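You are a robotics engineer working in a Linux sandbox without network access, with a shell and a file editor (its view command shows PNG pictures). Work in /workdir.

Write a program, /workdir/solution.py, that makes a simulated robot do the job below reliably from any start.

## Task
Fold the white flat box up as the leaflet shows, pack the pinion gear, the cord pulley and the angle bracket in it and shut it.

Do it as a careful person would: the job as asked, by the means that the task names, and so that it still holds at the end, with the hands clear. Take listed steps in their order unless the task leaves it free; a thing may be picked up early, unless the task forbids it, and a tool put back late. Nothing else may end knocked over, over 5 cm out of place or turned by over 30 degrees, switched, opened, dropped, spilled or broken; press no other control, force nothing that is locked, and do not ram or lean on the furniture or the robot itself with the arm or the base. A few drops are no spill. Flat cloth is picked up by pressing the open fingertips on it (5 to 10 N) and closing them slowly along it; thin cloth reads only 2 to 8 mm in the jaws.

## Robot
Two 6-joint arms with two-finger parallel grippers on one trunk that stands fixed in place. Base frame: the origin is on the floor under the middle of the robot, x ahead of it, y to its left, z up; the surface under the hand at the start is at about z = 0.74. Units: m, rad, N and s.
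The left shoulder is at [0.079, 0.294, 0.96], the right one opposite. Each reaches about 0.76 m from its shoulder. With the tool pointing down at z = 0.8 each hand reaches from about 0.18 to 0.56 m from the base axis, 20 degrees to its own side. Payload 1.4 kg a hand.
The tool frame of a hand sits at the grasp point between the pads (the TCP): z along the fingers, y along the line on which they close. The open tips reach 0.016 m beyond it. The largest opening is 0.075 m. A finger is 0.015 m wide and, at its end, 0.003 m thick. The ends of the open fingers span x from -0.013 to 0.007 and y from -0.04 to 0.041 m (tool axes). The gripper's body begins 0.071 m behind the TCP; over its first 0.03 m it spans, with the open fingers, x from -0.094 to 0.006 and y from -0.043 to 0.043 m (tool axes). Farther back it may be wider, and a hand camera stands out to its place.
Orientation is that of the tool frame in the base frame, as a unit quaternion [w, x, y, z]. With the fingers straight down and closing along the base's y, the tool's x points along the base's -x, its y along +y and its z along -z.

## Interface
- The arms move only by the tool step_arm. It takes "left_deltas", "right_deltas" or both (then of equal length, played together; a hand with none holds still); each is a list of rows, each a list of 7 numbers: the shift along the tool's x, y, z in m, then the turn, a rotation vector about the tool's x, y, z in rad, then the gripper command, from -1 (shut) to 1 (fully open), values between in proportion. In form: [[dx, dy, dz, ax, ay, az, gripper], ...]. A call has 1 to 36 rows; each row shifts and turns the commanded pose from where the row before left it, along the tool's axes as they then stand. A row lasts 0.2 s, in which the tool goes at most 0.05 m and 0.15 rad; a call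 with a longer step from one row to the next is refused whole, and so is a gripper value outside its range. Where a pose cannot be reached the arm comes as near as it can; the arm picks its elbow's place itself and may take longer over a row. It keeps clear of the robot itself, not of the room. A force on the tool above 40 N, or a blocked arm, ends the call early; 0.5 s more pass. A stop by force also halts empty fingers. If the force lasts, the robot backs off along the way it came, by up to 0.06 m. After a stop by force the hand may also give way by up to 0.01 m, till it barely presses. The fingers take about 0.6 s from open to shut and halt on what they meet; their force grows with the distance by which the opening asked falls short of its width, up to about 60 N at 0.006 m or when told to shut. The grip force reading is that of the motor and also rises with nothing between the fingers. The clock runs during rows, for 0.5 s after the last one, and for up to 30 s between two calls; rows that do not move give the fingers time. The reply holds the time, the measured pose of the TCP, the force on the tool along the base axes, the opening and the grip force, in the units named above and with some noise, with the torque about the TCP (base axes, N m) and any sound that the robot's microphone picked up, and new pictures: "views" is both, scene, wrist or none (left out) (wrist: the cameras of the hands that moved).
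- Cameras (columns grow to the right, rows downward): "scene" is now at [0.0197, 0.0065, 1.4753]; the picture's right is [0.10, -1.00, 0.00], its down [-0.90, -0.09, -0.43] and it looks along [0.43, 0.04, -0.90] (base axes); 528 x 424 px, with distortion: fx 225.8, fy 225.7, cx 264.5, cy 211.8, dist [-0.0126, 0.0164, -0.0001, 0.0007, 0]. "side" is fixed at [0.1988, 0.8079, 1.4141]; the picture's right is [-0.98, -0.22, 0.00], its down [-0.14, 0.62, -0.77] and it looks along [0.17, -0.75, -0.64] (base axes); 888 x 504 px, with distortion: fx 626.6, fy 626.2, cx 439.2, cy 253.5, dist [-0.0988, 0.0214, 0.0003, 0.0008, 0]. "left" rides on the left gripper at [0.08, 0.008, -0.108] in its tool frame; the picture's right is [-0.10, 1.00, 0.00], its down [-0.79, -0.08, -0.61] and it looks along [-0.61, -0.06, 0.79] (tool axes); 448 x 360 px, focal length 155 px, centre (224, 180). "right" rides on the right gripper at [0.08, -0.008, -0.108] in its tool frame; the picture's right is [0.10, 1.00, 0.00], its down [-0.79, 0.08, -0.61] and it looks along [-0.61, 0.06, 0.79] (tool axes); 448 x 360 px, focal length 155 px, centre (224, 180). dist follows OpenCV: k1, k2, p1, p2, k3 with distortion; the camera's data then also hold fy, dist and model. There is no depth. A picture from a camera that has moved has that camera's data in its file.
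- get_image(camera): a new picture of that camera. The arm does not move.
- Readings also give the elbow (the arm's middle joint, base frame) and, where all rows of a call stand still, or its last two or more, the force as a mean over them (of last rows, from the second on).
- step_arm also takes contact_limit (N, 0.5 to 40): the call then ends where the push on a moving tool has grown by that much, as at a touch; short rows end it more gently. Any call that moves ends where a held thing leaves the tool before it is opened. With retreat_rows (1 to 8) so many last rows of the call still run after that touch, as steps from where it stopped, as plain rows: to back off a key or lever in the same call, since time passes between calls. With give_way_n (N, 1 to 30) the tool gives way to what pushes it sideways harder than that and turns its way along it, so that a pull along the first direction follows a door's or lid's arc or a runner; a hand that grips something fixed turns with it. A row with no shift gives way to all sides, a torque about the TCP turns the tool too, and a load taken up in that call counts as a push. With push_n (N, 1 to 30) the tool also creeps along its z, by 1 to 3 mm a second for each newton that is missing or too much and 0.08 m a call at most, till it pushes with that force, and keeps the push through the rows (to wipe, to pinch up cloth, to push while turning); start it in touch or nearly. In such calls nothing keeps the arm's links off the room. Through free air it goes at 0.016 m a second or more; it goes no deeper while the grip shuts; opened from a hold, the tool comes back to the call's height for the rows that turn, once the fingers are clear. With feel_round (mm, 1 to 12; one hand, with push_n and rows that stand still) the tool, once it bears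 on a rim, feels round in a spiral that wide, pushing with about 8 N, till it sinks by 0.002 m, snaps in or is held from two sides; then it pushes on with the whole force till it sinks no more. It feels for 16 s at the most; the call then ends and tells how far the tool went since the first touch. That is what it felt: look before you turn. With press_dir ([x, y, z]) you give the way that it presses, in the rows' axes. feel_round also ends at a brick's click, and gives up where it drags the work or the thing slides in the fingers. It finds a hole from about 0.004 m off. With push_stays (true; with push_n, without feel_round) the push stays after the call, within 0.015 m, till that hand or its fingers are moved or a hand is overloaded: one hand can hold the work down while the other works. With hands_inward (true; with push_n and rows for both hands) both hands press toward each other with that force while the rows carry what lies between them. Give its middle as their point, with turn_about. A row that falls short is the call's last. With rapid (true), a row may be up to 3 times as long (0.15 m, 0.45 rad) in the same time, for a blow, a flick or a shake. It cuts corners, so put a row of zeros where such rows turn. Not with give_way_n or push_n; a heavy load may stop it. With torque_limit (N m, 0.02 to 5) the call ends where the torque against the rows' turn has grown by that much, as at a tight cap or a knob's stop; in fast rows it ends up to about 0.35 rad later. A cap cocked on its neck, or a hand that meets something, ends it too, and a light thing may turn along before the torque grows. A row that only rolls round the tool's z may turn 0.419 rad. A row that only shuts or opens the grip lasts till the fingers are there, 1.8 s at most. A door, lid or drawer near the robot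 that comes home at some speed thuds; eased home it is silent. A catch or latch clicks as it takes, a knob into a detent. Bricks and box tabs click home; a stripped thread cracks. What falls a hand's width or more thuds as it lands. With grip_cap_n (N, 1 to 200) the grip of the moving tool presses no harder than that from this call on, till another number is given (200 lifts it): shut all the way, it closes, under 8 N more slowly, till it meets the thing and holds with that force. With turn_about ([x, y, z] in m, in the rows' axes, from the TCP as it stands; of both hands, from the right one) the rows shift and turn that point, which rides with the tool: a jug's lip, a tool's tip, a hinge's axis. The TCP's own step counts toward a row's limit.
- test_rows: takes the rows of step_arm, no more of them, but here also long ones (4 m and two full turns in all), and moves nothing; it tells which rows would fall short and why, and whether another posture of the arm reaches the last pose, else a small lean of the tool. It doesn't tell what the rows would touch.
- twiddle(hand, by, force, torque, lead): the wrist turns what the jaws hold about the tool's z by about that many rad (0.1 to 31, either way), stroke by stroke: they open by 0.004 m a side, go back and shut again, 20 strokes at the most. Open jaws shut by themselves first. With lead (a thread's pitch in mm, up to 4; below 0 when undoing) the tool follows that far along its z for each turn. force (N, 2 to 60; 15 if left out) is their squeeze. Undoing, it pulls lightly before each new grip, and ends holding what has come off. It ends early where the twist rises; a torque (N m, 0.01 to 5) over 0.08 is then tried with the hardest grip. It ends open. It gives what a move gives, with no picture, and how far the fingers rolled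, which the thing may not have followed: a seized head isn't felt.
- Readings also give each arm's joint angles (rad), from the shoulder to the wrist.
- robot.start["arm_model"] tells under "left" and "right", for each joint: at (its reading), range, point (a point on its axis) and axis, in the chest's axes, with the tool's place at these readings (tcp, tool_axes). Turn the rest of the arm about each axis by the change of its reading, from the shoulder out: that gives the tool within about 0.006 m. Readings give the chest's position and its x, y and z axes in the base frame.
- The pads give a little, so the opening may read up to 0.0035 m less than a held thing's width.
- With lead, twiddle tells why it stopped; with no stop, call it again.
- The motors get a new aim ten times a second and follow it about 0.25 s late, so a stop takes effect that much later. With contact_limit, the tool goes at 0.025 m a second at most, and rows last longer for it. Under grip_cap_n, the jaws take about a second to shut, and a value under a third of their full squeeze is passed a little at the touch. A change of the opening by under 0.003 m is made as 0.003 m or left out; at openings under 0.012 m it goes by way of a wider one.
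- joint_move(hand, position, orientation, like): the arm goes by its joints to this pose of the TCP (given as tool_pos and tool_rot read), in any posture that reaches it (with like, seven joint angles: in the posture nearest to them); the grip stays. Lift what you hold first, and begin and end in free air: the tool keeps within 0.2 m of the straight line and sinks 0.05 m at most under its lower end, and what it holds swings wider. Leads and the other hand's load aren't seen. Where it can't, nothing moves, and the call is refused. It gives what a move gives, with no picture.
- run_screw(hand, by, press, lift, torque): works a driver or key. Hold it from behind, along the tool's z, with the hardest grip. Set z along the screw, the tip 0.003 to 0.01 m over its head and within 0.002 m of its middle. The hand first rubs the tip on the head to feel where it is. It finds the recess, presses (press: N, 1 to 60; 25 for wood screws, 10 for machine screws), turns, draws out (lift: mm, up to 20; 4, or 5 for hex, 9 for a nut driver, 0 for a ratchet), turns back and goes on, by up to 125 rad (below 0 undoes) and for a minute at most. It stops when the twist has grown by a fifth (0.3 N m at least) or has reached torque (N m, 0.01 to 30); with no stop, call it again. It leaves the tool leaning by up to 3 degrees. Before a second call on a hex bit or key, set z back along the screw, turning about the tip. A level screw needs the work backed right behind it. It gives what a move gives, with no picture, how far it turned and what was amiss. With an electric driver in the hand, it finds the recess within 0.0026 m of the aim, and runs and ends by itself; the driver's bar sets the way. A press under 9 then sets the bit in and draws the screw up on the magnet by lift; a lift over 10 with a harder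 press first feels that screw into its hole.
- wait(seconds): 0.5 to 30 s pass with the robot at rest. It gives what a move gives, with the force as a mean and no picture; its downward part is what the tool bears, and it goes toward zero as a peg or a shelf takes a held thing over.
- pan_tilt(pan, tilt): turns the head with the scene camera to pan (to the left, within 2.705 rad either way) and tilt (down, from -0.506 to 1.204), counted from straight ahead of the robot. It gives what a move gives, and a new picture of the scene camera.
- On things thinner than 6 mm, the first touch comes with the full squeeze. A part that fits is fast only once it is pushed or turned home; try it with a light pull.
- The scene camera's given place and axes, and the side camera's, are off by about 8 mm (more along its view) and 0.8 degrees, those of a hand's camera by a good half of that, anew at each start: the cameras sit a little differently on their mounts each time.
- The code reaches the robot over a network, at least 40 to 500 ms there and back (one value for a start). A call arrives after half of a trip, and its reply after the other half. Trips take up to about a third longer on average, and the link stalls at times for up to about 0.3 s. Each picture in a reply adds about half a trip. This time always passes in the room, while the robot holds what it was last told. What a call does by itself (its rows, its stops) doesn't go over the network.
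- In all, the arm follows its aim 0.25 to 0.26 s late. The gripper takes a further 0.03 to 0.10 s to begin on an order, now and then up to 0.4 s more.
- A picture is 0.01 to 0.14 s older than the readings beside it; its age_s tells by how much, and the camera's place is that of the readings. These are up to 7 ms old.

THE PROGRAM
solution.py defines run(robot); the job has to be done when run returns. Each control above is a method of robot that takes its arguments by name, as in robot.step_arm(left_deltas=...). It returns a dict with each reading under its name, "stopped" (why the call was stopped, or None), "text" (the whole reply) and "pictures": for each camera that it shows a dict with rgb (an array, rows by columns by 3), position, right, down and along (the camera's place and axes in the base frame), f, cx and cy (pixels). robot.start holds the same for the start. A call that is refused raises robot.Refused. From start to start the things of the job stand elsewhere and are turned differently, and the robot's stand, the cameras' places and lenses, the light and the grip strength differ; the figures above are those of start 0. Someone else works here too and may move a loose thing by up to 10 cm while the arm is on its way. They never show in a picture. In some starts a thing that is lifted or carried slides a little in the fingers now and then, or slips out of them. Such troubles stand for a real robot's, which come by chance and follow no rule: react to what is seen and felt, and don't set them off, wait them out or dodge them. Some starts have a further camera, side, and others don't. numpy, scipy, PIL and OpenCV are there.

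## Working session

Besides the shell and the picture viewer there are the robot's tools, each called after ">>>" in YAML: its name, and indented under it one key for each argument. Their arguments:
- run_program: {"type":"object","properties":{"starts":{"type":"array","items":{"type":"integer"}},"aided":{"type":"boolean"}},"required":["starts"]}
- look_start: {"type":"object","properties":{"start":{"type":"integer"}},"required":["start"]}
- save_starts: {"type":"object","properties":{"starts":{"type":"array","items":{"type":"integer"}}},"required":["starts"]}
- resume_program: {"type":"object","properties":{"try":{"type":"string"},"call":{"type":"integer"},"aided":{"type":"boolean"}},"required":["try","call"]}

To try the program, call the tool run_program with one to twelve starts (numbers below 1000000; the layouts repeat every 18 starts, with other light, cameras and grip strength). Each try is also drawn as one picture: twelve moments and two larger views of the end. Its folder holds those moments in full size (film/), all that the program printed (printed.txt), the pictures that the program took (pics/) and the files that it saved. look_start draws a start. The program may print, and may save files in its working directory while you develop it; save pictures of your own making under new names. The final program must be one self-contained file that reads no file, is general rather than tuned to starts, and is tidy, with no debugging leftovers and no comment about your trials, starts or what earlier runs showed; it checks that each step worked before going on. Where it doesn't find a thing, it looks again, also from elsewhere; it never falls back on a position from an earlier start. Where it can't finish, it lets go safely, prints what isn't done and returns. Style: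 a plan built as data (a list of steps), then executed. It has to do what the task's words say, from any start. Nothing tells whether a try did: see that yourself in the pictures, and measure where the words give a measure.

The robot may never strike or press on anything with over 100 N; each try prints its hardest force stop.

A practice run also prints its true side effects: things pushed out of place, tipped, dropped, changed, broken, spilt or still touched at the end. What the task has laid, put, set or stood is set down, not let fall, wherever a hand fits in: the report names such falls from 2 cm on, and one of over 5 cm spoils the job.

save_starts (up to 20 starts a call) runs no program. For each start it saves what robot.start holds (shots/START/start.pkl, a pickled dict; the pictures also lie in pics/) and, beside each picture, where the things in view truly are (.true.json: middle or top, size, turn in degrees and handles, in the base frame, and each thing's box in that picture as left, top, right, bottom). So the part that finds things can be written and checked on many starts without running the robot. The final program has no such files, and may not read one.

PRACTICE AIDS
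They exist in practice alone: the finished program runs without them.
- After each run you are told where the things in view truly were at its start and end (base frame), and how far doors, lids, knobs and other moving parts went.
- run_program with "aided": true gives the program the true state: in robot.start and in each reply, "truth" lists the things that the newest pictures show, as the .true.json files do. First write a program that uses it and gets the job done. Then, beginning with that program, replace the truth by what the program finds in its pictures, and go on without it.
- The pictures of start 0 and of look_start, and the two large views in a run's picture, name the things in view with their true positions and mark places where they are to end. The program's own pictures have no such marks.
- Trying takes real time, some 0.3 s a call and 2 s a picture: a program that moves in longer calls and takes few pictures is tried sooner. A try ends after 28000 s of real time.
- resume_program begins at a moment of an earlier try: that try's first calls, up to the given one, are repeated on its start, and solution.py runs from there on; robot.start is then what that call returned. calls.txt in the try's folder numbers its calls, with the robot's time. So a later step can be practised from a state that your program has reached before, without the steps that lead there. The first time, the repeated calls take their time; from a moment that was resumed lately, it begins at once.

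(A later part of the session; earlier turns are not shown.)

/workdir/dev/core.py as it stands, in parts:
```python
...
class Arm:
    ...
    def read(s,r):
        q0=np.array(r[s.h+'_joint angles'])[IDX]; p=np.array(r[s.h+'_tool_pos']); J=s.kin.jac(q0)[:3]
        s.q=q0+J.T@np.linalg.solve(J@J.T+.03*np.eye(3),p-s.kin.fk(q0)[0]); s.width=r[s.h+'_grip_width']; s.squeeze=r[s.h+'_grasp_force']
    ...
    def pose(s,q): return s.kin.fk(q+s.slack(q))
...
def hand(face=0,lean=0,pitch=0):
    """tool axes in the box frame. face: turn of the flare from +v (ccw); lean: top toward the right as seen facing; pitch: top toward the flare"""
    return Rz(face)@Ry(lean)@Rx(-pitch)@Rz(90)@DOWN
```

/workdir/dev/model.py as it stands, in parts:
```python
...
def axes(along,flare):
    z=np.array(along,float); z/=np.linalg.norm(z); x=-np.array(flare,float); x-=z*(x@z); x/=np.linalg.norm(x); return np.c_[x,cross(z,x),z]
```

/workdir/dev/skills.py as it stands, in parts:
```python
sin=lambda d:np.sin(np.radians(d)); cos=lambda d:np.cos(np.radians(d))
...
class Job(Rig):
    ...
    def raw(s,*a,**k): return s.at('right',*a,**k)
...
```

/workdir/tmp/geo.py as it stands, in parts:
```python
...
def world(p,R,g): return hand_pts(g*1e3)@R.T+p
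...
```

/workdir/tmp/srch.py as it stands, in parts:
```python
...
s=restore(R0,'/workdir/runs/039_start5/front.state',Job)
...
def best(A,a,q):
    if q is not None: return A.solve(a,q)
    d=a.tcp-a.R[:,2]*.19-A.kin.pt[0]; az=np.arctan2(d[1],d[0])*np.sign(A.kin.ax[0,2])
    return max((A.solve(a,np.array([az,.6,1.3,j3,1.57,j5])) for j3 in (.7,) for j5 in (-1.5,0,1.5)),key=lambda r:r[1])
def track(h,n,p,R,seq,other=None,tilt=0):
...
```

```bash
cd /workdir; cat dev/skills.py
```

```text
sin=lambda d:np.sin(np.radians(d)); cos=lambda d:np.cos(np.radians(d))
AHEAD=Rz(-90)
class Job(Rig):
    def sync(s):
        t=s.T['white flat box']; s.box=np.array([*t['centre'][:2],t['yaw']])
    def frame(s,box=None):
        x,y,yaw=s.box if box is None else box; return np.array([x,y,TABLE]),Rz(yaw)
    def at(s,h,p,R,finger=0,grip=None,force=(0,0,0),span=None,off=None,box=None,**k):
        """aim given in the box frame (mm) for the right hand, mirrored for the left; finger: 0 between the tips, 1 or -1 the tip on the tool's +y or -y side"""
        O,B=s.frame(box); M=np.diag([SIGN[h],1,1.]); m=np.diag([1,SIGN[h],1.])
        off=TIP+[0,finger*(grip if span is None else span)/2 if finger else 0,0] if off is None else np.array(off)
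        return Aim(O+B@M@np.array(p)*1e-3,B@M@R@m,m@off,grip,B@M@np.array(force,float),**k)
    def where(s,h,off=None):
        O,B=s.frame(); return np.round(1e3*B.T@(s.arm[h].point(off)-O)*[SIGN[h],1,1],1)
    def home(s,h): return Aim([.3,-.29*SIGN[h],.93],AHEAD@hand(),free=True)
    def rise(s,h,z=.075):
        a=s.arm[h].aim; return a.moved(UP*max(0,TABLE+z-a.p[2]),force=(0,0,0),free=False)
    def over(s,h,a,z=.075):
        return [s.rise(h,z),a.moved(UP*max(0,TABLE+z-a.p[2]),force=(0,0,0),free=True),a.but(force=(0,0,0))]
    def away(s,*hs): s.move(v=.03,**{h:[s.rise(h),s.home(h)] for h in hs})
    def rep(s,tag,hs,*names):
        t=s.T['white flat box']; hs=[hs] if isinstance(hs,str) else hs
        print(f'{s.n:3d} {tag}',*[f"{h[0]}{s.where(h)} F{np.round(s.frame()[1].T@s.arm[h].force()*[SIGN[h],1,1],1)} w{s.arm[h].width*1e3:.1f} g{s.arm[h].squeeze:.0f}" for h in hs],
              *[f"{n}={s.T[n]['now']:.0f}{'' if s.T[n]['at']==s.n else '?'}" for n in names if n in s.T],f"box{np.round(np.array(t['centre'])*1e3).astype(int)} {t['yaw']:.0f} t{t['tilt']}")
    def snap(s,cam,tag,hs,*names):
        s.pic(cam,cam[0] if cam!='scene' else 'c'); s.rep(tag,hs,*names)
    def calib_all(s):
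        for h in H:
            obs=[]
            for p,R in (((20,30,113),hand(30)),((75,30,76),hand(0,35)),((50,0,75),hand(80,0,-20)),((30,40,64),hand(20,0,5)),((60,20,74),hand(10,15,-10))):
                s.move(hold=2,**{h:s.at(h,p,R,grip=OPEN,free=True,box=(.34,0,-90)),OTHER[h]:s.home(OTHER[h])}); c=s.pic(h,'cal'+h[0]); f=fit_cam(c,s.box)
                if f and f['n']>60: obs.append((c,f)); cost=calibrate(s.arm[h],obs)
            print(h,len(obs),round(cost,1),np.degrees(s.arm[h].x[:6]))
    def follow(s,hs,tol=.003,n=3,most=7):
        for i in range(n):
            e={h:(s.arm[h].aim.p-s.arm[h].point())*[1,1,0] for h in hs}
            if max(map(np.linalg.norm,e.values()))<tol: break
            P={}
            for h in hs:
                a=s.arm[h].aim; f=a.force+170*e[h]; f[:2]*=min(1,most/np.linalg.norm(f[:2])); P[h]=a.but(force=f,free=False)
            s.move(touch=True,**P)
    def drag(s,goal):
        goal=np.array(goal,float); spot=lambda h,box,z=3,**k:s.at(h,(105,0,z),Rz((-90-box[2])*SIGN[h])@hand(0,20),grip=0,box=box,**k)
        s.move(**{h:s.over(h,spot(h,s.box,12)) for h in H}); s.move(touch=True,**{h:spot(h,s.box,force=(0,0,-7)) for h in H})
        way={}
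        for h in H:
            s.arm[h].touched(.003); A=[spot(h,s.box+(goal-s.box)*t,force=(0,0,-4)) for t in np.linspace(0,1,5)]; d=A[-1].p-A[0].p; d/=np.linalg.norm(d)+.003
            way[h]=[a.but(force=a.force+2.2*d) for a in A]
        s.move(v=.014,touch=True,**way); s.rep('drag',H); s.follow(H); s.rep('drag',H)
        s.move(touch=True,hold=0,**{h:[s.arm[h].aim.but(force=(0,0,-3)),s.rise(h),s.home(h)] for h in H})
    def bite(s,h,u,a0,w):
        n=h+' side'; at=lambda lean,grip,span,N,z=3:s.at(h,(u,-30,z),hand(0,lean),FI,grip,(0,0,-N),span)
        g0=(86.5+37.5*cos(a0)-u)*1e-3; g=min(OPEN,g0+.011); lean=np.degrees(.003/g0)+.7 if a0<5 else 0
        s.move(touch=True,**{h:s.over(h,at(lean,g,g,0,9),.04)+[at(lean,g,g,20)]}); s.arm[h].touched(.003); s.rep('press',h)
        s.move(touch=True,cap=18,hold=3,**{h:at(lean,0,g0,20)})
        s.move(touch=True,w=w,hold=0,**{h:at(-33,0,g0-.006,20)}); s.rep('lifted',h,n); g=min(OPEN,g0+.008)
        s.move(touch=True,cap=200,w=.12,**{h:[at(-33,g,g,8),at(-15,g,g,0,35)]}); s.snap(h,'rest',h,n); s.sync()
    def lift_side(s,h):
        for i in range(4):
            a=s.T[h+' side']['now']
            if a<5: s.bite(h,74,0,.12)
            elif a<13: s.bite(h,55,a,.055)
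    def stand_side(s,h,trials=((4,0),)):
        o=OTHER[h]; n=h+' side'; N=(n,h+' front ear'); a0=s.T[n]['now']; R=hand(10,38)
        def arc(a,f,gap=0):
            p=max(38,min(a,64)); w=np.array([cos(a),0,sin(a)]); t=np.array([-sin(a),0,cos(a)]); x=np.array([cos(max(a,38)),0,sin(max(a,38))])
            return s.at(h,np.array([86.5,0,1.4])+37.5*w-1.5*t-9*x+[gap,0,0],hand(0,90-p),-FI,.028,f*t)
        s.move(touch=True,**{o:s.over(o,s.press(o,(18,0),0,R).moved(.008*UP))+[s.press(o,(18,0),20,R)],h:s.over(h,arc(a0,0,18),.04)}); s.arm[o].touched(.003); s.snap(h,'ready',h,*N); s.sync()
        held=s.arm[o].aim; lean=lambda a:held.but(force=held.force-.45*a.force*[1,1,0],free=False)
        for way in ([arc(a0,0,2),arc(a0+8,2.5),arc(max(a0+15,42),4.6),arc(60,5.4),arc(78,5.5),arc(95,5.5)],):
            s.move(touch=True,v=.012,**{h:way,o:[lean(a) for a in way]}); s.rep('push',h,*N)
        for hard,secs in trials:
            way=[arc(95,5),arc(112,5.6),arc(130,5.6),arc(141,6),arc(143,6).but(force=arc(143,6).force-hard*UP)]
            s.move(touch=True,v=.012,**{h:way,o:[lean(a) for a in way]}); s.snap(h,f'push {hard}',h,*N)
            if secs: s.note(s.rb.wait(seconds=secs)); s.snap(h,f'held {secs}',h,*N)
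            way=[arc(135,4),arc(115,1),arc(90,0),arc(76,0)]
            s.move(touch=True,**{h:way,o:[lean(a) for a in way]}); s.snap(h,'stood',h,*N)
        s.move(**{h:way[-1].moved(.04*UP)}); s.away(*H); s.sync()
    def press(s,h,p,N,R=None,push=(0,0)):
        return s.at(h,(*p,3),hand(20,25) if R is None else R,grip=0,force=(*push,-N))
    def on(s,h,name,ang,p,R,*a,**k):
        """aim given on the flat blank (for the right half), carried along with a panel"""
        Q,t=panel(name,ang); return s.at(h,Q@np.array([*p,0.][:3])+t,Q@R,*a,**k)
    def upto(s,h,aims):
        A=s.arm[h]; q=A.qd
        for i,a in enumerate(aims):
            q,m=A.solve(a,q)
            if m<.05: return aims[:i]
        return aims
    def ear(s,h,end,mid=80):
        e=f"{'back' if end>0 else 'front'} ear"; n=f'{h} {e}'; a0=s.T[n]['now']; s1=s.T[h+' side']['now']; s0=min(s1,mid-1); first=a0
        R=axes((-cos(12),end*sin(12),0),(0,end,0))
        at=lambda a,g,side=mid,u=104.5:s.on(h,'right '+e,{'right side':side,'right '+e:a},(u,end*86.5),R,0,g)
        come=lambda u:at(a0,.03+(first-a0)*3e-4,s1,104.5).but(R=at(first,0,s0).R).moved(UP*(u-104.5)*1e-3)
        while s.arm[h].solve(come(150))[1]<.06 and first<50: first+=2
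        print('to',first)
        s.move(**{h:[s.rise(h),come(150).but(free=True),come(104.5)]}); s.rep('round',h,n)
        s.move(touch=True,hold=2,**{h:[come(104.5).but(grip=.012),at(first,0,s0),None]}); s.rep('shut',h,n)
        way=s.upto(h,[at(a,0) for a in [*np.linspace(first,120,5)[1:],*range(122,152,2)]]); print('to',120+2*(len(way)-4))
        s.move(touch=True,w=.135,hold=2,**{h:way[:4]+way[-1:]}); s.note(s.rb.wait(seconds=10)); s.pic('scene','c'); s.rep('turned',h,n,h+' side')
        s.move(touch=True,w=.13,**{h:[at(120,0),at(103,0,86),at(90,0,91),at(90,.022,91),None,at(90,.022,91,150)]}); s.snap(h,'ear',h,n,h+' side'); s.sync()
    def ears(s,h):
        o=OTHER[h]; s.move(touch=True,**{o:s.over(o,s.press(o,(55,140),0,hand(10,35)).moved(.008*UP))+[s.press(o,(55,140),10,hand(10,35))]}); s.sync()
        s.ear(h,1); s.ear(h,-1); s.away(*H); s.sync()
    def raw(s,*a,**k): return s.at('right',*a,**k)
    def rep2(s,tag,*names):
        t=s.T['white flat box']; O,B=s.frame()
        print(f'{s.n:3d} {tag}',*[f"{h[0]}{np.round(1e3*B.T@(s.arm[h].point()-O)).astype(int)} F{np.round(B.T@s.arm[h].force()).astype(int)} w{s.arm[h].width*1e3:.1f} g{s.arm[h].squeeze:.0f}" for h in H if s.arm[h].aim.p[2]<.92],
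              *[f"{''.join(w[0] for w in n.split())}={s.T[n]['now']:.0f}{'' if s.T[n]['at']==s.n else '?'}" for n in names if n in s.T],f"box{np.round(np.array(t['centre'])*1e3).astype(int)} {t['yaw']:.0f} t{t['tilt']}")
    def take(s,h,name):
        t=s.T[name]; x,y=t['centre'][:2]; az=np.degrees(np.arctan2(y+.3*SIGN[h],x-.06))
        face=az if name!='angle bracket' else (t['yaw']-az+90)%180-90+az
        a=Aim([x,y,TABLE+.003],Rz(face)@AHEAD@hand(),grip=OPEN)
        s.move(**{h:s.over(h,a)}); s.grip(h,0,20); print(name,round(s.arm[h].width*1e3,1)); return face
    def put(s,h,x,y,face,z=.003):
        a=Aim([x,y,TABLE+z],Rz(face)@AHEAD@hand(),grip=0); g=s.arm[h].width+.016
        s.move(touch=True,**{h:s.over(h,a.moved(.01*UP))+[a.but(force=(0,0,-3))]}); s.move(touch=True,cap=200,**{h:[a.but(grip=g),None,a.moved(.075*UP,grip=g)]})
    def turn_box(s,goal):
        h='right'; a0=s.T['right side']['now']; R=axes((-cos(25),sin(25),0),(0,1,0)); goal=np.array(goal,float)
        at=lambda g,u=106,box=None,N=0:s.on(h,'right side',{'right side':91},(u,15),R,0,g,(0,0,-N),box=box)
        mid=lambda b:b[:2]+(Rz(b[2])@[0,.052,0])[:2]
        def way(t):
            yaw=s.box[2]+(goal[2]-s.box[2])*t; m=mid(s.box)+(mid(goal)-mid(s.box))*t-[.015*np.sin(np.pi*t)*abs(goal[2]-s.box[2])/90,0]
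            return np.r_[m-(Rz(yaw)@[0,.052,0])[:2],yaw]
        s.move(**{h:[s.rise(h),at(.032,150).but(free=True),at(.032)]}); s.move(touch=True,hold=2,**{h:[at(.012),at(0),None]})
        s.move(touch=True,w=.1,hold=2,**{h:[at(0,box=way(t)) for t in np.linspace(0,1,7)[1:]]})
        s.move(touch=True,**{h:[at(.025,box=goal),None,at(.025,150,goal)]}); s.snap(h,'turned',h,'right side'); s.sync()
    def hold(s,N=18,p=(-8,30),lean=-33):
        o='left'; a=s.raw((*p,3),hand(-90,lean),grip=0,force=(0,0,-N)); s.move(touch=True,**{o:s.over(o,a.moved(.008*UP))+[a]}); s.arm[o].touched(.003); s.sync()
    def tipped(s,a,pivot,deg,box=None):
        """an aim carried round a line along u through pivot (v, z in mm); positive lifts what lies behind it"""
        O,B=s.frame(box); c=O+B@np.array([0,*pivot])*1e-3; Q=rv(B[:,0]*np.radians(deg)); return a.but(p=c+Q@(a.p-c),R=Q@a.R,free=False)
    def under_front(s):
        h,o='right','left'; a0=s.T['left side']['now']; R=axes((-cos(25),-sin(25),0),(0,-1,0))
        at=lambda g,u=106:s.on(o,'right side',{'right side':91},(u,25),R,0,g)
        low=lambda v,z=4,g=.042:s.raw((-48,v,z),hand(-90,52),-FI,g)
        s.move(**{o:[s.rise(o),at(.032,150).but(free=True),at(.032)],h:s.over(h,low(-156,12),.05)}); s.move(touch=True,hold=2,**{o:[at(.012),at(0),None]})
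        s.move(touch=True,**{o:s.tipped(at(0),(244,0),-3.6),h:low(-156)}); s.pic(h,'r'); s.rep2('tilted','front wall')
        s.move(touch=True,v=.015,**{h:low(-125)}); s.rep2('under','front wall')
        rest=lambda *a:s.tipped(at(*a),(244,0),-1.8)
        s.move(touch=True,**{o:[rest(0),rest(.025),None,rest(.025,160)],h:[None,None,None,low(-125,4,.022)]}); s.pic(h,'r'); s.rep2('rests','front wall')
    def raise_front(s):
        h,o='right','left'; N=('front wall','wall top','inner wall'); B=s.frame()[1]; U=-48
        d=lambda a:np.array([0,-cos(a),sin(a)]); n=lambda a:np.array([0,sin(a),cos(a)])
        def arc(a,f):
            p=max(38,min(a,55))
            return s.raw(np.array([U,-100,1.4])+40*d(a)-1.5*n(a)-11*d(max(a,38)),hand(-90,90-p),-FI,.018 if a<40 else .012,f*n(a))
        s.hold(23,(3,-78),-42); held=s.arm[o].aim; lean=lambda a:held.but(force=held.force-.15*a.force*[1,1,0],free=False); s.rep2('held',*N); k=1
        for part in (((20,3),(42,5.4)),((60,6.6),(75,6.8)),((90,6.8),(102,6.8))):
            way=[arc(a,k*f) for a,f in part]; s.move(touch=True,v=.012,**{h:way,o:[lean(a) for a in way]}); s.pic(o,o[0]); s.rep2(f'A{part[-1][0]} k{k:.2f}',*N)
            k*=1+np.clip(150*(way[-1].p-s.arm[h].point())@B@n(part[-1][0])/part[-1][1],-.15,.15)
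        s.note(s.rb.wait(seconds=6)); R=axes((0,1,0),(1,0,0))
        at=lambda a,b,g=0,f=0,v=-121,u=U:s.on(h,'inner wall',{'front wall':a,'wall top':b},(u,v),R,0,g,f*n(a))
        s.move(touch=True,v=.015,hold=2,**{h:[arc(85,3.5),arc(64,.5),at(0,66,.014),at(0,66),None],o:held.but(free=False)}); s.rep2('pinched',*N)
        s.move(**{o:[held.but(force=(0,0,0),free=False),held.moved(B@[0,.04,.05],force=(0,0,0),free=False)]}); s.hold(20,(-8,32),-35); way=s.upto(h,[at(a,66-a/8,0,min(3,a/8)) for a in range(8,53,4)]); print('to',4+4*len(way))
        s.move(touch=True,w=.1,hold=5,**{h:way[:-1:4]+way[-1:]}); s.pic(o,'l'); s.rep2('lifted',*N)
        s.move(touch=True,w=.12,**{h:[at(27,62),at(27,62,.028),None,at(27,62,.028,0,-160)]}); s.pic(h,h[0]); s.rep2('rest',*N); s.sync()
        if s.T['front wall']['now']<15 or s.T['wall top']['now']<35: raise Trouble('front')
    def roll_front(s):
        h,o='right','left'; N=('front wall','wall top','inner wall','left front ear','left side'); B=s.frame()[1]; a0=s.T[N[0]]['now']
        n=lambda a:np.array([0,sin(a),cos(a)])
        def near(a,f,g=.064,back=0,lean=50,r=32):
            out=1.5+8*np.tan(np.radians(max(0,40-a)))
            return s.raw(np.array([-5,-62.5-r*cos(a),1.4+r*sin(a)])-out*n(a)+back*np.array([0,-sin(50),cos(50)]),hand(-90,lean),-FI,g,f*n(a))
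        far=lambda v,z,lean,g,fv,fz:s.raw((-5,v,z),hand(-90,lean),FI,g*1e-3,(0,fv,fz))
        s.move(**{h:[s.rise(h,.1),near(a0-10,0,back=50).but(free=True)]})
        held=s.arm[o].aim; lean=lambda f:held.but(force=held.force+B@[0,-f,0]); k=1
        for part in (((a0-10,0),(a0+5,1.5),(45,4.2),(58,5.5)),((74,6.3),(85,6.5))):
            way=[near(a,k*f,r=min(32,39-a/8)) for a,f in part]; s.move(touch=True,v=.012,**{h:way,o:[lean(.4*f*sin(a)) for a,f in part]}); s.pic(o,o[0]); s.rep2(f'up{part[-1][0]} k{k:.2f}',*N)
            k*=1+np.clip(150*(way[-1].p-s.arm[h].point())@B@n(part[-1][0])/part[-1][1],-.2,.2)
        step=lambda z,tilt,g,fv,fz:s.raw((-5,-63.5,z),hand(-90,tilt),-FI,g*1e-3,(0,fv,fz))
        if not s.move(touch=True,v=.012,**{h:[step(27,55,50,6.2*k,0),step(27,55,37,5.5*k,0)]}): raise Trouble('cut')
        s.rep2('narrow',*N)
        for x in ((28,38,34,1.5,-7),(28,25,31,-1.5,-12),(26,8,29,-1,-11),(22,0,26,0,-9),(20,0,17,0,-6),(20,0,6,0,-5)):
            s.insist(v=.012,hold=2,**{h:step(*x),o:held.but(free=False)}); s.pic(o,o[0]); s.rep2(f'roll{x}',*N)
        s.mark('pinched'); s.lock_front()
    def lock_front(s):
        h,o='right','left'; N=('front wall','wall top','inner wall','left front ear','left side'); B=s.frame()[1]; u,v,z=s.where(h); L=40.4-z; held=s.arm[o].aim
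        pry=lambda t,g:s.raw((u,v,40.4),hand(-90,-t),grip=g,force=(0,0,-12),off=TIP+[0,-FI*g/2,-L*1e-3])
        s.insist(**{o:[held.but(force=(0,0,0)),held.moved(B@[0,.03,.05],force=(0,0,0)),held.moved(B@[0,.09,.05],force=(0,0,0))]})
        for t in (8,16,24):
            g=(7.5+L*sin(t))/cos(t); s.insist(hold=2,**{h:pry(t,g*1e-3)}); s.pic(o,o[0]); s.rep2(f'pry{t} {g:.1f}',*N)
        s.mark('pried'); a=pry(24,g*1e-3+.012); b=pry(5,.026).but(force=(0,0,0)).moved(B@[0,-.004,0])
        s.move(touch=True,**{h:[a,None,b,b.moved(.05*UP)]}); s.pic(h,h[0]); s.rep2('free',*N)
    def seat(s):
        h='right'; a=s.raw((0,-59,41),hand(0),grip=0)
        s.move(touch=True,**{h:s.over(h,a.moved(.006*UP),.08)+[a.but(force=(0,0,-22))]}); s.pic(h,'r'); s.rep2('seated','front wall','wall top','inner wall'); s.move(touch=True,**{h:s.rise(h,.09)}); s.pic(h,'r'); s.rep2('free','front wall','wall top','inner wall'); s.sync()
    def shift(s,h,name,f,pitch,p,face,z):
        t=s.T[name]; x,y=t['centre'][:2]; f=f if name!='angle bracket' else (t['yaw']-f+90)%180-90+f; pose=lambda x,y,z,f:Aim([x,y,TABLE+z],Rz(f)@AHEAD@hand(0,0,pitch),grip=OPEN)
        a=pose(x,y,.003,f).moved(-Rz(f)@[.008*np.tan(np.radians(pitch)),0,0])
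        s.move(**{h:[s.rise(h,.09),a.moved(.05*UP,free=True)]}); s.pic(h,'p'); s.move(**{h:a}); print(name,s.grip(h,0,20)); s.move(**{h:s.rise(h,.07)}); s.pic(h,'p')
        a=pose(*p[:2],z,face).but(grip=0); g=s.arm[h].width+.012
        s.move(touch=True,**{h:s.over(h,a.moved(.01*UP))+[a.but(force=(0,0,-3))]}); s.move(touch=True,cap=200,**{h:[a.but(grip=g),None,a.moved(.075*UP,grip=g)]})
        s.pic(h,'p'); print(name,s.T[name]['centre'],np.round(p,3))
    def pack(s,h,name,u,face):
        O,B=s.frame(); s.shift(h,name,face/2,0,O+B@[u*1e-3,.008,0],face,.006)
    def lid(s,e,**more):
        b=max(0,min(e-9,89)) if e>95 or not s.raised else min(e,55+(e-55)*.7); return {'back wall':b,'lid':e-b,**{k.replace('_',' '):v for k,v in more.items()}}
    raised=False
    def roll(s,g,z=19,N=0,tilt=0,box=None,h='left'):
        """the jaws round the rolled front"""
        return s.tipped(s.at(h,(58,-59.3,z),hand(90,0,-42),0,g,(0,0,-N),box=box),(-64,0),tilt,box)
    def clasp(s,h='left'):
        s.move(**{h:[s.rise(h,.09),s.roll(.032,62,h=h).but(free=True),s.roll(.032,h=h)]}); s.move(touch=True,hold=2,**{h:[s.roll(.018,h=h),s.roll(0,h=h),s.roll(0,N=3,h=h)]})
    def unclasp(s,h='left',home=True): s.move(touch=True,**{h:[s.roll(0,h=h),s.roll(.028,h=h),None,s.roll(.028,70,h=h)]+[s.home(h)]*home})
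    def spade(s,h,e,f=0,out=0,down=0):
        t=np.clip((e-10)/70,0,1); be=95-35*t; Q,p=panel('lid',s.lid(e)); R=Q@Ry(-30+15*t)@axes((-sin(be),-cos(be),0),(-cos(be),sin(be),0))
        return s.at(h,Q@[109+out,152+30*t,-down]+p,R,grip=.044,force=f*Q[:,2],off=TIP+[0,-.022,-.017])
    def raise_back(s):
        h,o='right','left'; N=('back wall','lid','right lid wing'); s.raised=False; spade=lambda *a:s.spade(h,*a)
        s.clasp(); low=lambda out:spade(0,0,out,-15)
        s.move(touch=True,w=.06,**{o:s.roll(0,N=2,tilt=11),h:s.over(h,low(40),.06)}); s.pic(h,'r'); s.rep2('tilted',*N)
        if s.T['white flat box']['tilt']<5: raise Trouble('tilt')
        s.move(touch=True,**{h:low(0)}); s.move(touch=True,**{o:s.roll(0,N=8,tilt=-2),h:spade(22,1.5)}); s.pic(h,'r'); s.rep2('level',*N)
        s.move(touch=True,hold=3,**{h:[spade(e,2) for e in (40,60,80,95,112)]}); s.note(s.rb.wait(seconds=8)); s.pic(h,'r'); s.rep2(f'up',*N)
        s.raised=True; s.mark('up'); s.fold_wing(h,100,25)
    def wing(s,h,e,w,g=0,back=0):
        R=axes((-sin(56),-cos(56),0),(-cos(56),sin(56),0)); return s.on(h,'right lid wing',s.lid(e,right_lid_wing=w),np.array([94,182,0])-back*R[:,2],R,0,g)
    def fold_wing(s,h,e,w):
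        N=('back wall','lid',h+' lid wing')
        s.move(touch=True,hold=2,**{h:[s.wing(h,e,w,.03),s.wing(h,e,w,.012),s.wing(h,e,w),None]}); s.rep2('wing pinched',*N)
        s.move(touch=True,w=.12,hold=3,**{h:[s.wing(h,a,b) for a,b in (((e+70)/2,55),(70,85),(61,112))]}); s.pic('scene','c'); s.rep2('wing turned',*N)
        s.move(touch=True,w=.12,**{h:[s.wing(h,62,85),s.wing(h,62,62),s.wing(h,62,62,.03),None,s.wing(h,62,62,.03,45)]}); s.pic(h,h[0]); s.rep2('wing rest',*N); s.sync()
    def rest(s):
        s.pic('scene','c'); s.sync(); O,B=s.frame(); l=s.T['lid']['now']; p=B.T@(s.T['lid']['centre']-O)*1e3
        def off(b): Q,t=panel('lid',{'back wall':b,'lid':l}); return np.linalg.norm(Q@[0,158,0]+t-p)
        b=min(range(95),key=off); print('   rest',b,l,round(off(b),1),s.T['lid']['at']==s.n); s.bend=l; return b+l
    def flap(s):
        h,o='right','left'; N=('back wall','lid','lid flap','right lid wing'); be=54; R=axes([-cos(be),-sin(be),0],[-sin(be),cos(be),0]); e=s.rest(); b0=s.box.copy(); b1=np.array([.385,.07,-88])
        at=lambda e,f,g=0,back=0,t=0:s.on(h,'lid flap',s.lid(e,lid_flap=f),np.array([-3,228,0])-back*R[:,2],R,0,g,box=b0+(b1-b0)*t)
        held=lambda t:s.roll(0,N=3,box=b0+(b1-b0)*t)
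        f0=next(f for f in range(0,61,5) if min(s.arm[h].solve(at(e,f,0,b))[1] for b in (0,35))>.08); print('to',f0)
        s.move(**{h:[s.rise(h,.2),at(e,f0,.05,35).but(free=True)]}); s.pic(h,'r'); s.move(**{h:at(e,f0,.05)}); s.move(touch=True,hold=2,**{h:[at(e,f0,.015),at(e,f0),None]}); s.rep2('flap pinched',*N)
        way=((.85*e,65,.3),(.7*e,100,.7),(32,130,1),(23,151,1))
        s.move(touch=True,w=.12,**{h:[at(a,f,t=t) for a,f,t in way],o:[held(t) for a,f,t in way]}); s.note(s.rb.wait(seconds=10)); s.pic('scene','c'); s.rep2('held',*N)
        way=((38,122,1),(48,100,.6),(52,89,.3))
        s.move(touch=True,w=.12,**{h:[at(a,f,t=t) for a,f,t in way]+[at(52,89,.03,0,.3),None,at(52,89,.03,34,.3),at(52,89,.03,34,.3).moved([0,-.08,.03])],o:[held(t) for a,f,t in way]}); s.pic(h,'r'); s.rep2('rest',*N); s.sync()
    def fence(s,N=0,back=0,z=40.4,v=-60,g=0):
        return s.raw((42,v,z),hand(90,-18,-32),grip=g,force=(0,back,-N),off=TIP+[0,FI*(.0015+g/2),0])
    def left_wing(s):
        h='left'; s.unclasp(); s.rest(); s.clasp('right'); e=s.rest(); N=('back wall','lid','left lid wing')
        s.move(**{h:[s.rise(h,.15),s.spade(h,e,0,45,14).but(free=True)]}); s.pic(h,'l'); s.move(touch=True,**{h:[s.spade(h,e,0,0,14)]+[s.spade(h,a,f) for a,f in ((e+12,.6),(72,1.2),(90,1.8))]}); s.pic(h,'l'); s.rep2('up',*N)
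        s.fold_wing(h,85,25)
    def push(s,e,f,out=4,u=58):
        Q,t=panel('lid',s.lid(e)); return s.at('left',Q@[u,np.interp(e,[50,100],[172,192]),-out]+t,hand(0,np.interp(e,[80,140],[55,36]),np.interp(e,[40,100],[-12,0])),grip=0,force=f*Q[:,2])
    def close(s):
        h,o='left','right'; N=('back wall','lid','lid flap','left lid wing','right lid wing','left side'); push=s.push
        s.move(touch=True,hold=2,right=s.roll(0,N=3,box=CLOSING,h=o)); s.box=np.array(CLOSING); s.unclasp(o,False); e0=s.rest(); s.move(right=[s.fence(z=65),s.fence(z=46)],left=[push(e0,0,26,135).but(free=True),push(e0,0,26)]); s.settle(o); s.pic(o,'r'); s.sync()
        s.move(touch=True,right=[s.fence(2,z=40),s.fence(10,1),s.fence(17,3)]); s.pic(o,'r'); s.rep2('held',*N)
        way=[push(e0+12,.6,14),push(75,1.2,9),push(95,1.8),push(110,2.2),push(122,2.3),push(135,2.5)]
        s.move(touch=True,**{h:way,o:[s.fence(17,b) for b in (3.5,4.5,5.5,5.5,5.5,4.5)]}); s.pic(o,'r'); s.rep2('up',*N); s.sync(); s.shut()
    def shut(s):
        h,o='left','right'; N=('back wall','lid','lid flap','left lid wing','right lid wing','left side'); push=s.push; held=s.arm[o].aim.but(force=(2.5,0,-17))
        for part in (((148,2.8),),((158,3.5),),((165,4.5),),((172,6),),((180,9),),((180,18),)):
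            s.insist(v=.015,hold=2,**{h:[push(*x) for x in part],o:held}); s.pic(o,'r'); s.rep2(f'lid{part[-1]}',*N)
            if s.T['lid flap']['now']<78: raise Trouble('flap')
        s.insist(**{o:[held.but(force=(0,0,0)),held.moved([0,-.04,.04],force=(0,0,0))]}); s.pic(o,'r'); s.rep2('alone',*N)
        s.note(s.rb.wait(seconds=8)); s.insist(**{h:[push(180,0),s.rise(h,.12)]}); s.pic(o,'r'); s.rep2('free',*N)
FI=1 if (hand()@[0,1,0])[0]<0 else -1
PLACE=(.352,0,-90); FACING=(.36,0,-90)
SIDEWAYS=(.37,-.03,0)
CLOSING=(.38,0,-90)
```

```bash
cd /workdir; cat tmp/geo.py tmp/fake.py tmp/srch.py; cat mk.sh; cat dev/vis.py dev/flat.py; tail -30 runs/030_start5/solution.py | cut -c1-260
```

```text
# hand shape as points, for clearance checks in the dry run
import numpy as np
from scipy.spatial import cKDTree
def _box(lo,hi,n=5): return np.stack(np.meshgrid(*[np.linspace(a,b,max(2,int((b-a)/12)+1)) for a,b in zip(lo,hi)]),-1).reshape(-1,3)
def hand_pts(g):
    P=[]
    for z in np.arange(16.5,-72,-6):
        x0=np.interp(-z,[-16.5,6,26,45,71],[-4,-24,-45,-90,-94]); t=np.interp(-z,[-16.5,8,45,71],[2.5,7,24,24])
        for x in np.linspace(x0,5,max(2,int((5-x0)/10))):
            for y in (0,t): P+=[(x,min(g/2+y,max(43,g/2+3)),z),(x,-min(g/2+y,max(43,g/2+3)),z)]
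    return np.vstack([P,_box((-94,-46,-101),(6,46,-71)),_box((-76,-32,-215),(-12,32,-101)),_box((72,-19,-128),(98,19,-102)),_box((0,-8,-135),(72,8,-120))])*1e-3
def world(p,R,g): return hand_pts(g*1e3)@R.T+p
def gap(A,B): return cKDTree(A).query(B)[0].min()
def plat(A): return np.hypot(np.maximum(A[:,0]-.16,0),np.maximum(A[:,2]-.89,0)).min()
# kinematic stand-in for the robot: checks reach and catches typos before a real try
import sys; sys.path.insert(0,'/workdir/tmp'); import geo
import sys,json,glob,pickle,numpy as np,os
src=open('/workdir/solution.py').read(); G={'__name__':'sol'}; exec(src,G)
s=int(sys.argv[1]) if len(sys.argv)>1 else 7
class Fake:
    class Refused(Exception): pass
    def __init__(f):
        f.start=pickle.load(open(f'/workdir/shots/{s}/start.pkl','rb')); f.start['truth']=[t for p in glob.glob(f'/workdir/shots/{s}/pics/*.true.json') for t in json.load(open(p))['things']]
        f.kin={h:G['Kin'](f.start['arm_model'][h]) for h in G['H']}; f.q={h:f.kin[h].at for h in f.kin}; f.c={h:f.kin[h].fk(f.q[h]) for h in f.kin}; f.t=0
    def step_arm(f,**k):
        r=dict(f.start,text='',stopped=None,truth=None); f.t+=.7+.2*max(len(k.get(h+'_deltas',[])) for h in f.kin)
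        for h in f.kin:
            for row in k.get(h+'_deltas',[]):
                assert np.linalg.norm(row[:3])<=.05 and np.linalg.norm(row[3:6])<=.15,row
                p,R=f.c[h]; f.c[h]=(p+R@row[:3],R@G['rv'](row[3:6])); f.q[h]=f.kin[h].ik(*f.c[h],f.q[h],lim=False)[0]
            r[h+'_joint angles']=np.insert(f.q[h],2,0); r[h+'_tool_pos']=f.kin[h].fk(f.q[h])[0]
        return r
    def wait(f,seconds): return f.step_arm(left_deltas=[])
    def get_image(f,camera): return dict(f.start,truth=None,pictures={camera:f.start['pictures']['scene']})
os.makedirs('/workdir/tmp/fk',exist_ok=True); os.chdir('/workdir/tmp/fk')
G['fit_cam']=lambda *a:dict(n=99); G['calibrate']=lambda *a:0; G['Arm'].learn=G['Arm'].touched=lambda *a:None; G['Rig'].settle=lambda *a,**k:None; G['print']=lambda *a,**k:print(*a) if a[0]=='to' else None
J=G['Job']; d0=J.drag
def drag(j,goal): d0(j,goal); j.T['white flat box'].update(centre=[*goal[:2],.741],yaw=goal[2])
J.drag=drag; l0=J.lift_side
def lift(j,h): l0(j,h); j.T.setdefault(h+' side',dict(at=0))['now']=15
ss=J.stand_side
def stand(j,h,*a): ss(j,h,*a); j.T[h+' side']['now']=87
J.stand_side=stand; J.lift_side=lift; rf=J.raise_front
def raisef(j,*a): j.T['front wall']['now']=30; j.T['wall top']['now']=60; rf(j,*a)
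J.raise_front=raisef; tb=J.turn_box
def turn(j,goal): tb(j,goal); j.T['white flat box'].update(centre=[*goal[:2],.741],yaw=goal[2]); j.sync()
sh=J.shift
def shift(j,h,n,f,pi,p,*a): sh(j,h,n,f,pi,p,*a); j.T[n]['centre']=[*p[:2],.75]
J.shift=shift
J.turn_box=turn; J.rest=lambda j:(setattr(j,"bend",25),43 if j.n<228 else 78)[1]
Rig=G['Rig']; pl=Rig.plan
def plan(j,P,v,w):
    out=pl(j,P,v,w); m=[9,9,9,9,9]
    for i in range(len(next(iter(out.values())))):
        W=[]; C=[]
        for h in G['H']:
            A=j.arm[h]; q,a=out[h][i] if h in out else (A.qd,A.aim); W.append(geo.world(*A.pose(q),a.grip)); C.append(geo.world(*A.pose(q+A.kin.jac(q).T@np.r_[a.force,G['cross'](a.R@a.off,a.force)]/G['KP']),a.grip))
        m=np.minimum(m,[geo.gap(*W),min(map(geo.plat,W+C)),min(w[60:,2].min() for w in W)-.74,min(geo.gap(*C),geo.gap(C[0],W[1]),geo.gap(W[0],C[1])),min((.61+(w[:,2]-.74)*.577-w[:,0]).min() for w in W)])
    if m[0]<.045 or m[3]<.035 or m[1]<.035 or m[2]<.012 or m[4]<.012: print('tight at call',j.n+1,'hands/platform/table/commanded/leaflet',np.round(m*1e3),sys._getframe(2).f_code.co_name,sys._getframe(2).f_lineno)
    return out
Rig.plan=plan
fk=Fake(); r0=G["restore"]
def rs(rb,*a):
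    b=r0(rb,*a)
    for h in G["H"]: fk.q[h]=b.arm[h].qc; fk.c[h]=b.arm[h].cmd
    return b
G["restore"]=rs
rb=J.raise_back
def raiseb(j): j.T['white flat box']['tilt']=9; j.T['back wall']['now']=60; rb(j)
J.raise_back=raiseb
r2=J.rep2
def rep2(j,tag,*a):
    if tag in('clear','down','in'): j.T['lid']['now']=60; j.T['left lid wing']['now']=90
    if tag=='held': j.T['white flat box'].update(centre=[*G['CLOSING'][:2],.741],yaw=-90); j.sync()
J.rep2=rep2
G['LEAST']=0; G["run"](fk); print('fake ok',round(fk.t),'s')
import sys; sys.path.insert(0,'/workdir/tmp'); import geo,pickle,itertools,numpy as np
G={'__name__':'s'}; exec(open('/workdir/solution.py').read(),G); globals().update({k:v for k,v in G.items() if not k.startswith('__')})
class R0: start=pickle.load(open('/workdir/shots/5/start.pkl','rb'))
s=restore(R0,'/workdir/runs/039_start5/front.state',Job)
import cv2
BASE={'front wall':90,'wall top':90,'inner wall':90,'left side':90,'right side':90,**{f'{a} {b} ear':85 for a in H for b in ('front','back')}}
def clear(P,ang,skip):
    O,B=s.frame(); P=(P-O)@B*1e3; best=99
    for n in PANEL:
        if n in skip: continue
        Q,t=panel(n,ang); L=(P-t)@Q; poly=np.array(PANEL[n][3]); lo,hi=poly.min(0),poly.max(0)
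        d=np.linalg.norm(np.c_[np.maximum(np.maximum(lo-L[:,:2],L[:,:2]-hi),0),L[:,2]],axis=1).min(); best=min(best,d)
    return best
def best(A,a,q):
    if q is not None: return A.solve(a,q)
    d=a.tcp-a.R[:,2]*.19-A.kin.pt[0]; az=np.arctan2(d[1],d[0])*np.sign(A.kin.ax[0,2])
    return max((A.solve(a,np.array([az,.6,1.3,j3,1.57,j5])) for j3 in (.7,) for j5 in (-1.5,0,1.5)),key=lambda r:r[1])
def track(h,n,p,R,seq,other=None,tilt=0):
    A=s.arm[h]; q=None; st=''
    for e,f,*more in seq:
        b=min(e,55+(e-55)*.4) if not more else more[0]; ang={**BASE,'back wall':b,'lid':e-b,n:f}; Q,t=panel(n,ang)
        a=s.raw(Q@[*p,0]+t,Q@R,0,0); q,m=best(A,a,q); P=geo.world(*A.pose(q),.003)
        c=('%d'%np.argmin(np.minimum(q-A.kin.rng[:,0],A.kin.rng[:,1]-q)) if m>-1 else 'r') if m<.08 else 'p' if geo.plat(P)<.03 else 't' if P[:,2].min()<.745 else 'b' if clear(P,ang,[n])<2.5 else 'h' if other is not None and geo.gap(P,other)<.04 else '.'
        if c in 'r012345': q=None
        st+=c
    return st
cat dev/base.py dev/vis.py dev/flat.py dev/core.py dev/model.py dev/skills.py "$@" > solution.py
def proj(c,P):
    P=np.atleast_2d(P)-c['position']; x=P@c['right']; y=P@c['down']; z=P@c['along']; x=x/z; y=y/z
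    if 'dist' in c:
        k1,k2,p1,p2,k3=c['dist']; r2=x*x+y*y; d=1+k1*r2+k2*r2*r2+k3*r2**3
        x,y=x*d+2*p1*x*y+p2*(r2+2*x*x),y*d+p1*(r2+2*y*y)+2*p2*x*y
    return np.c_[c['f']*x+c['cx'],c.get('fy',c['f'])*y+c['cy']]
def rect(c,O,U,V,ur,vr,res):
    us=np.arange(ur[0],ur[1],res); vs=np.arange(vr[0],vr[1],res)
    P=O+us[None,:,None]*U+vs[:,None,None]*V
    m=proj(c,P.reshape(-1,3)).reshape(len(vs),len(us),2).astype(np.float32)-.5
    return cv2.remap(np.ascontiguousarray(c['rgb'][...,::-1]),m[...,0],m[...,1],cv2.INTER_CUBIC)
def grid(im,ur,vr,res,step=.01):
    ov=im.copy()
    for u in np.arange(np.ceil(ur[0]/step),ur[1]/step):
        x=int(round((u*step-ur[0])/res)); cv2.line(ov,(x,0),(x,im.shape[0]),(0,0,255) if u==0 else (255,200,0),1)
        if u%2==0: cv2.putText(im,str(int(round(u*step*1000))),(x+1,12),0,.4,(0,255,255),1);cv2.putText(ov,str(int(round(u*step*1000))),(x+1,12),0,.4,(0,255,255),1)
    for v in np.arange(np.ceil(vr[0]/step),vr[1]/step):
        y=int(round((v*step-vr[0])/res)); cv2.line(ov,(0,y),(im.shape[1],y),(0,0,255) if v==0 else (255,200,0),1)
        if v%2==0: cv2.putText(im,str(int(round(v*step*1000))),(1,y-1),0,.4,(0,255,255),1);cv2.putText(ov,str(int(round(v*step*1000))),(1,y-1),0,.4,(0,255,255),1)
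    return cv2.addWeighted(im,.7,ov,.3,0)
HALF=np.array([(0,244.5),(66,244.5),(78,216),(83,216),(83,208),(111,197.5),(111,139),(104.5,125.5),(95,113.5),(83,107),(83,100),(87,100),(90,105),(112,105),(121.5,86),(121.5,59.5),(124,59.5),(124,-59.5),(121.5,-59.5),(121.5,-86),(112,-105),(90,-105),(87,-100),(83.5,-100),(83.5,-106.5),(81,-140),(65,-140),(64,-143),(31,-143),(30,-140),(0,-140)])*1e-3
OUT=np.vstack([HALF[:-1],(HALF*[-1,1])[::-1][:-1]])
def samples(poly,step=.004,sign=1):
    P=[];N=[]
    for a,b in zip(poly,np.roll(poly,-1,0)):
        L=np.linalg.norm(b-a)
        if L<.009: continue
        t=(b-a)/L; k=max(1,int((L-.004)/step))
        for s in (np.arange(k)+.5)/k: P.append(a+t*(.002+s*(L-.004))); N.append(sign*np.array([-t[1],t[0]]))
    return np.array(P),np.array(N)
SP,SN=samples(OUT)
def cam_T(c): return np.array(c['position'],float),Rot.from_matrix(np.c_[c['right'],c['down'],c['along']]).as_matrix()
def with_T(c,p,R): return dict(c,position=p,right=R[:,0],down=R[:,1],along=R[:,2])
def fit_cam(c,box,ranges=(25,16,10,6,4,3,3),ztop=.743):
    """camera pose from the flat blank at box=(x,y,yaw)"""
    Rb=Rz(box[2]); P=np.c_[SP,np.zeros(len(SP))]@Rb.T+[box[0],box[1],ztop]; N=np.c_[SN,np.zeros(len(SN))]@Rb.T
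    T=np.cross(N,[0,0,1.]); g=cv2.GaussianBlur(c['rgb'][...,2].astype(np.float32),(0,0),.6); h,w=g.shape
    p,R=cam_T(c); p0,R0=p,R; mid=P.mean(0)
    for rg in ranges:
        cc=with_T(c,p,R); x=proj(cc,P); t=proj(cc,P+1e-3*T)-x; t/=np.linalg.norm(t,axis=1)[:,None]; n=np.c_[-t[:,1],t[:,0]]; n*=np.sign(((proj(cc,P+1e-3*N)-x)*n).sum(1))[:,None]
        s=np.arange(-rg-2,rg+2.01,.5); X=(x[:,None]+s[None,:,None]*n[:,None]-.5).astype(np.float32)
        I=cv2.remap(g,X[...,0],X[...,1],cv2.INTER_LINEAR,borderValue=np.nan)
        D=(I[:,:-2]-I[:,2:])[:,3:-3]; out=I[:,8:]; inn=I[:,:-8]; white=np.nanpercentile(I[:,:4],70)
        D=np.nan_to_num(D*(inn>.65*white)*(out>.22*white)*(out<.8*inn)); k=np.clip(D.argmax(1),1,D.shape[1]-2); i=np.arange(len(k))
        a,b,d=D[i,k-1],D[i,k],D[i,k+1]; ok=(b>.06*white)&(a>0)&(d>0)&(b>=a)&(b>=d)&((P-p)@R[:,2]>.03)
        off=s[4:-4][k]+.25*(a-d)/np.minimum(a-2*b+d,-1e-6); tg=x+off[:,None]*n
        if ok.sum()<20: return None
        def res(v): return ((proj(with_T(c,p+v[:3],rv(v[3:])@R),P[ok])-tg[ok])*n[ok]).sum(1)
        for it in range(4):
            r=res(np.zeros(6)); J=np.array([(res(np.eye(6)[j]*1e-5)-r)/1e-5 for j in range(6)]).T
            W=1/(1+(r/max(.5,rg/5))**2); Pr=np.diag([1/.01**2]*3+[1/.06**2]*3)*(rg/3)**2*.3
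            A=J.T@(W[:,None]*J)+Pr; v=-np.linalg.solve(A,J.T@(W*r)+Pr@np.r_[p-p0,logR(R@R0.T)]); p=p+v[:3]; R=rv(v[3:])@R
    return dict(p=p,R=R,rms=np.sqrt((W*r*r).sum()/W.sum()),n=int((abs(r)<1).sum()),P=P[ok][abs(r)<1.2],tg=tg[ok][abs(r)<1.2],nrm=n[ok][abs(r)<1.2],A=A)
def find_tip(rgb,guess):
    x0,y0=int(guess[0])-16,int(guess[1])-14
    g=cv2.resize(rgb[y0:y0+36,x0:x0+32].max(2).astype(np.float32),None,fx=4,fy=4,interpolation=cv2.INTER_CUBIC)
    dark=np.percentile(g[-24:],15); bg=np.median(g[:16])
    for it in range(2):
        m=(g<(dark+bg)/2).astype(np.uint8); n,lab=cv2.connectedComponents(m); row=lab[-1][lab[-1]>0]
        if not len(row) or bg<dark+30: return None
        m=lab==np.bincount(row).argmax(); ys,xs=np.nonzero(m); top=ys.min()
        if top<12: return None
        x=xs[ys<top+8].mean(); bg=np.median(g[top-12:top-6,max(0,int(x)-8):int(x)+8])
    if np.ptp(xs[ys<top+8])>28: return None
    return np.array([x0+(x+.5)/4,y0+top/4])
        def push(a,top,inner,lean,g,f,turn=0):
            p=np.array([-5,-62.5,1.4])+37.5*d(a)+6.5*d(a+top)+25*d(a+top+inner)-1.5*n(a+top+inner)
            return s.raw(p,hand(-90,lean),FI,g*1e-3,f*n(a+top+inner+turn),(g+5)*1e-3)
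        held=s.arm[o].aim; lean=lambda f:held.but(force=held.force+B@[0,-f,0])
        s.move(**{h:[push(a0-12,0,0,55,4,0).moved(B@[0,-.03,.01]),push(a0-12,0,0,55,4,0)]})
        s.move(touch=True,v=.012,**{h:[push(a0+5,0,0,55,4,.5),push(70,0,0,45,4,1.8),push(90,0,0,30,4,3.6)],o:lean(1.5)}); s.pic(o,o[0]); s.rep2('up',*N)
        for step in ((90,10,0,28,8,6.3),(90,35,0,20,20,7,10),(90,65,0,10,34,7.3,5),(90,92,0,0,40,8),(90,92,22,0,38,10,-18),(90,92,45,0,30,11.5,-33)):
            a=push(*step); s.move(touch=True,v=.012,**{h:a,o:lean(max(0,(B.T@a.force)[1]/2.3))}); s.pic(o,o[0]); s.rep2(f'roll{step[1]+step[2]}',*N)
        mid=lambda g,z,f:s.raw((-5,-64+max(g,.009)*500,z),hand(-90),0,g,(0,0,-f))
        s.move(touch=True,hold=2,**{h:[mid(.02,17,8),mid(.014,15,6)]}); s.pic(o,o[0]); s.rep2('pinch',*N)
        s.move(touch=True,hold=3,**{h:[mid(.008,14,6)]}); s.pic(o,o[0]); s.rep2('pinch',*N)
        s.move(touch=True,hold=3,**{h:[mid(0,12,14)]}); s.pic(o,o[0]); s.rep2('shut',*N)
        s.move(touch=True,cap=200,**{h:[mid(.009,15,0),mid(.009,15,0).but(grip=.025),None,mid(.009,70,0).but(grip=.025)]}); s.pic(h,h[0]); s.rep2('free',*N)
FI=1 if (hand()@[0,1,0])[0]<0 else -1
PLACE=(.352,0,-90)
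SIDEWAYS=(.37,-.03,0)
def run(robot):
    s=restore(robot,'/workdir/runs/020_start5/placed.state',Job); s.sync()
    for h,n,x,y in (('left','pinion gear',.33,.37),):
        f=s.take(h,n); s.put(h,x,y,f); s.away(h)
    for h in ('right','left'):
        s.lift_side(h); s.stand_side(h,((8,12),))
        if s.T[h+' side']['now']<LEAST: return
    s.turn_box(PLACE); s.away('right'); s.mark('sides')
    for h in ('right','left'): s.ears(h)
    s.snap('scene','ears',(),'left side','right side'); s.mark('ears'); s.sync()
    s.turn_box(SIDEWAYS); s.away('right'); s.mark('side')
    s.under_front(); s.hold(); s.mark('under'); s.raise_front(); s.mark('raised')
    s.roll_front(); s.away('right'); s.away('left'); s.snap('scene','front',(),'left side','right side'); s.mark('front')
LEAST=79
```

```bash
cd /workdir; cat > tmp/s4.py <<'E'
exec(open('/workdir/tmp/srch.py').read())
def holder(u=0,pitch=0,lean=0):
    a=s.raw((u,-59.3,19),hand(-90,lean,pitch),0,0); A=s.arm['right']; q,m=best(A,a,None); return geo.world(*A.pose(q),.009),m
def wingR(k,be): return axes((-k*sin(be),-cos(be),0),(k*cos(be),-sin(be),0))
import sys
for yaw in (20,0,-20,-40):
  for x,y in ((.33,-.03),(.37,-.03),(.41,-.03),(.33,.03),(.37,.03),(.41,.03)):
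    s.box=np.array([x,y,yaw]); o,m=holder(); out=[]
    for k,n in ((1,'right lid wing'),(-1,'left lid wing')):
        for e in (55,75):
            out.append(track('left',n,(k*102,186),wingR(k,30),[(e,w) for w in (0,15,30,45,60,80,100,120,135,145,155)],o))
    print(yaw,x,y,round(m,2),*out)
E
python3 tmp/s4.py
```

```text
20 0.33 -0.03 0.85 ..........b 333333hhhhb pppppp....b ppppphhhhhb
20 0.37 -0.03 0.75 ..........b 3rrrrr3hhhb pppp......b pppphh33hhb
20 0.41 -0.03 0.64 33r33.....b rrrrrrrhhhb pppp......b ppp.hh3333b
20 0.33 0.03 0.74 ..........b 333333hhhhb pppppp....b ppppphhhhhb
20 0.37 0.03 0.64 333.......b 3rrrr3hhhhb pppp......b pppphhhhhhb
20 0.41 0.03 0.49 3333......b rrrrrr3hhhb pppp......b ppp.hhh33hb
0 0.33 -0.03 0.91 rrr33.....b rrrrrrhhhhb 2pppp.....b ppppphhhhhb
0 0.37 -0.03 0.83 rrrrr.....b rrrrrr3hhhb 5ppp......b ppppphh3333
0 0.41 -0.03 0.72 rrrrrr....5 rrrrrrrhhhb 5pp.......b 5pp.hh33333
0 0.33 0.03 0.82 rr33......5 rrrrr3hhhhb 22ppp.....b ppppphhhhhb
0 0.37 0.03 0.73 rrrr3.....5 rrrrr3hhhh5 52pp......b 5pppphhhh33
0 0.41 0.03 0.61 rrrrr3....5 rrrrrrhhhh5 55p.......b 5pp.hhh3333
-20 0.33 -0.03 0.97 rrrrr3...55 rrrrrrhhh55 555p......3 55ppphhh333
-20 0.37 -0.03 0.89 rrrrrr..555 rrrrrr3hh55 555.....333 55pphhh3333
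-20 0.41 -0.03 0.8 rrrrrr..555 rrrrrrrhh55 555.....33r 555.hhh33rr
-20 0.33 0.03 0.89 rrrrr...555 rrrrr3hhh55 5555......3 55ppphhhh33
-20 0.37 0.03 0.8 rrrrr3..555 rrrrrrhh555 r555.....33 555phhhh333
-20 0.41 0.03 0.7 rrrrrr..555 rrrrrrhh555 r555....333 555.hhh3333
-40 0.33 -0.03 0.73 rrrrrr.5555 rrrrrrhh555 5r555...333 5555hhhh333
-40 0.37 -0.03 0.8 rrrrrr.5555 rrrrrrh5555 5r555..33rr 5555hhh333r
-40 0.41 -0.03 0.85 rrrrrrr5555 rrrrrrr5555 5r555..3rrr 55555hh3rrr
-40 0.33 0.03 0.6 rrrrr3.5555 rrrrr3h5555 55555...333 5r555hhhh33
-40 0.37 0.03 0.67 rrrrrr.5555 rrrrrrh5555 55555...333 5r555hhh333
-40 0.41 0.03 0.73 rrrrrr.5555 rrrrrrh5555 555555.33rr 55555hhh33r
```

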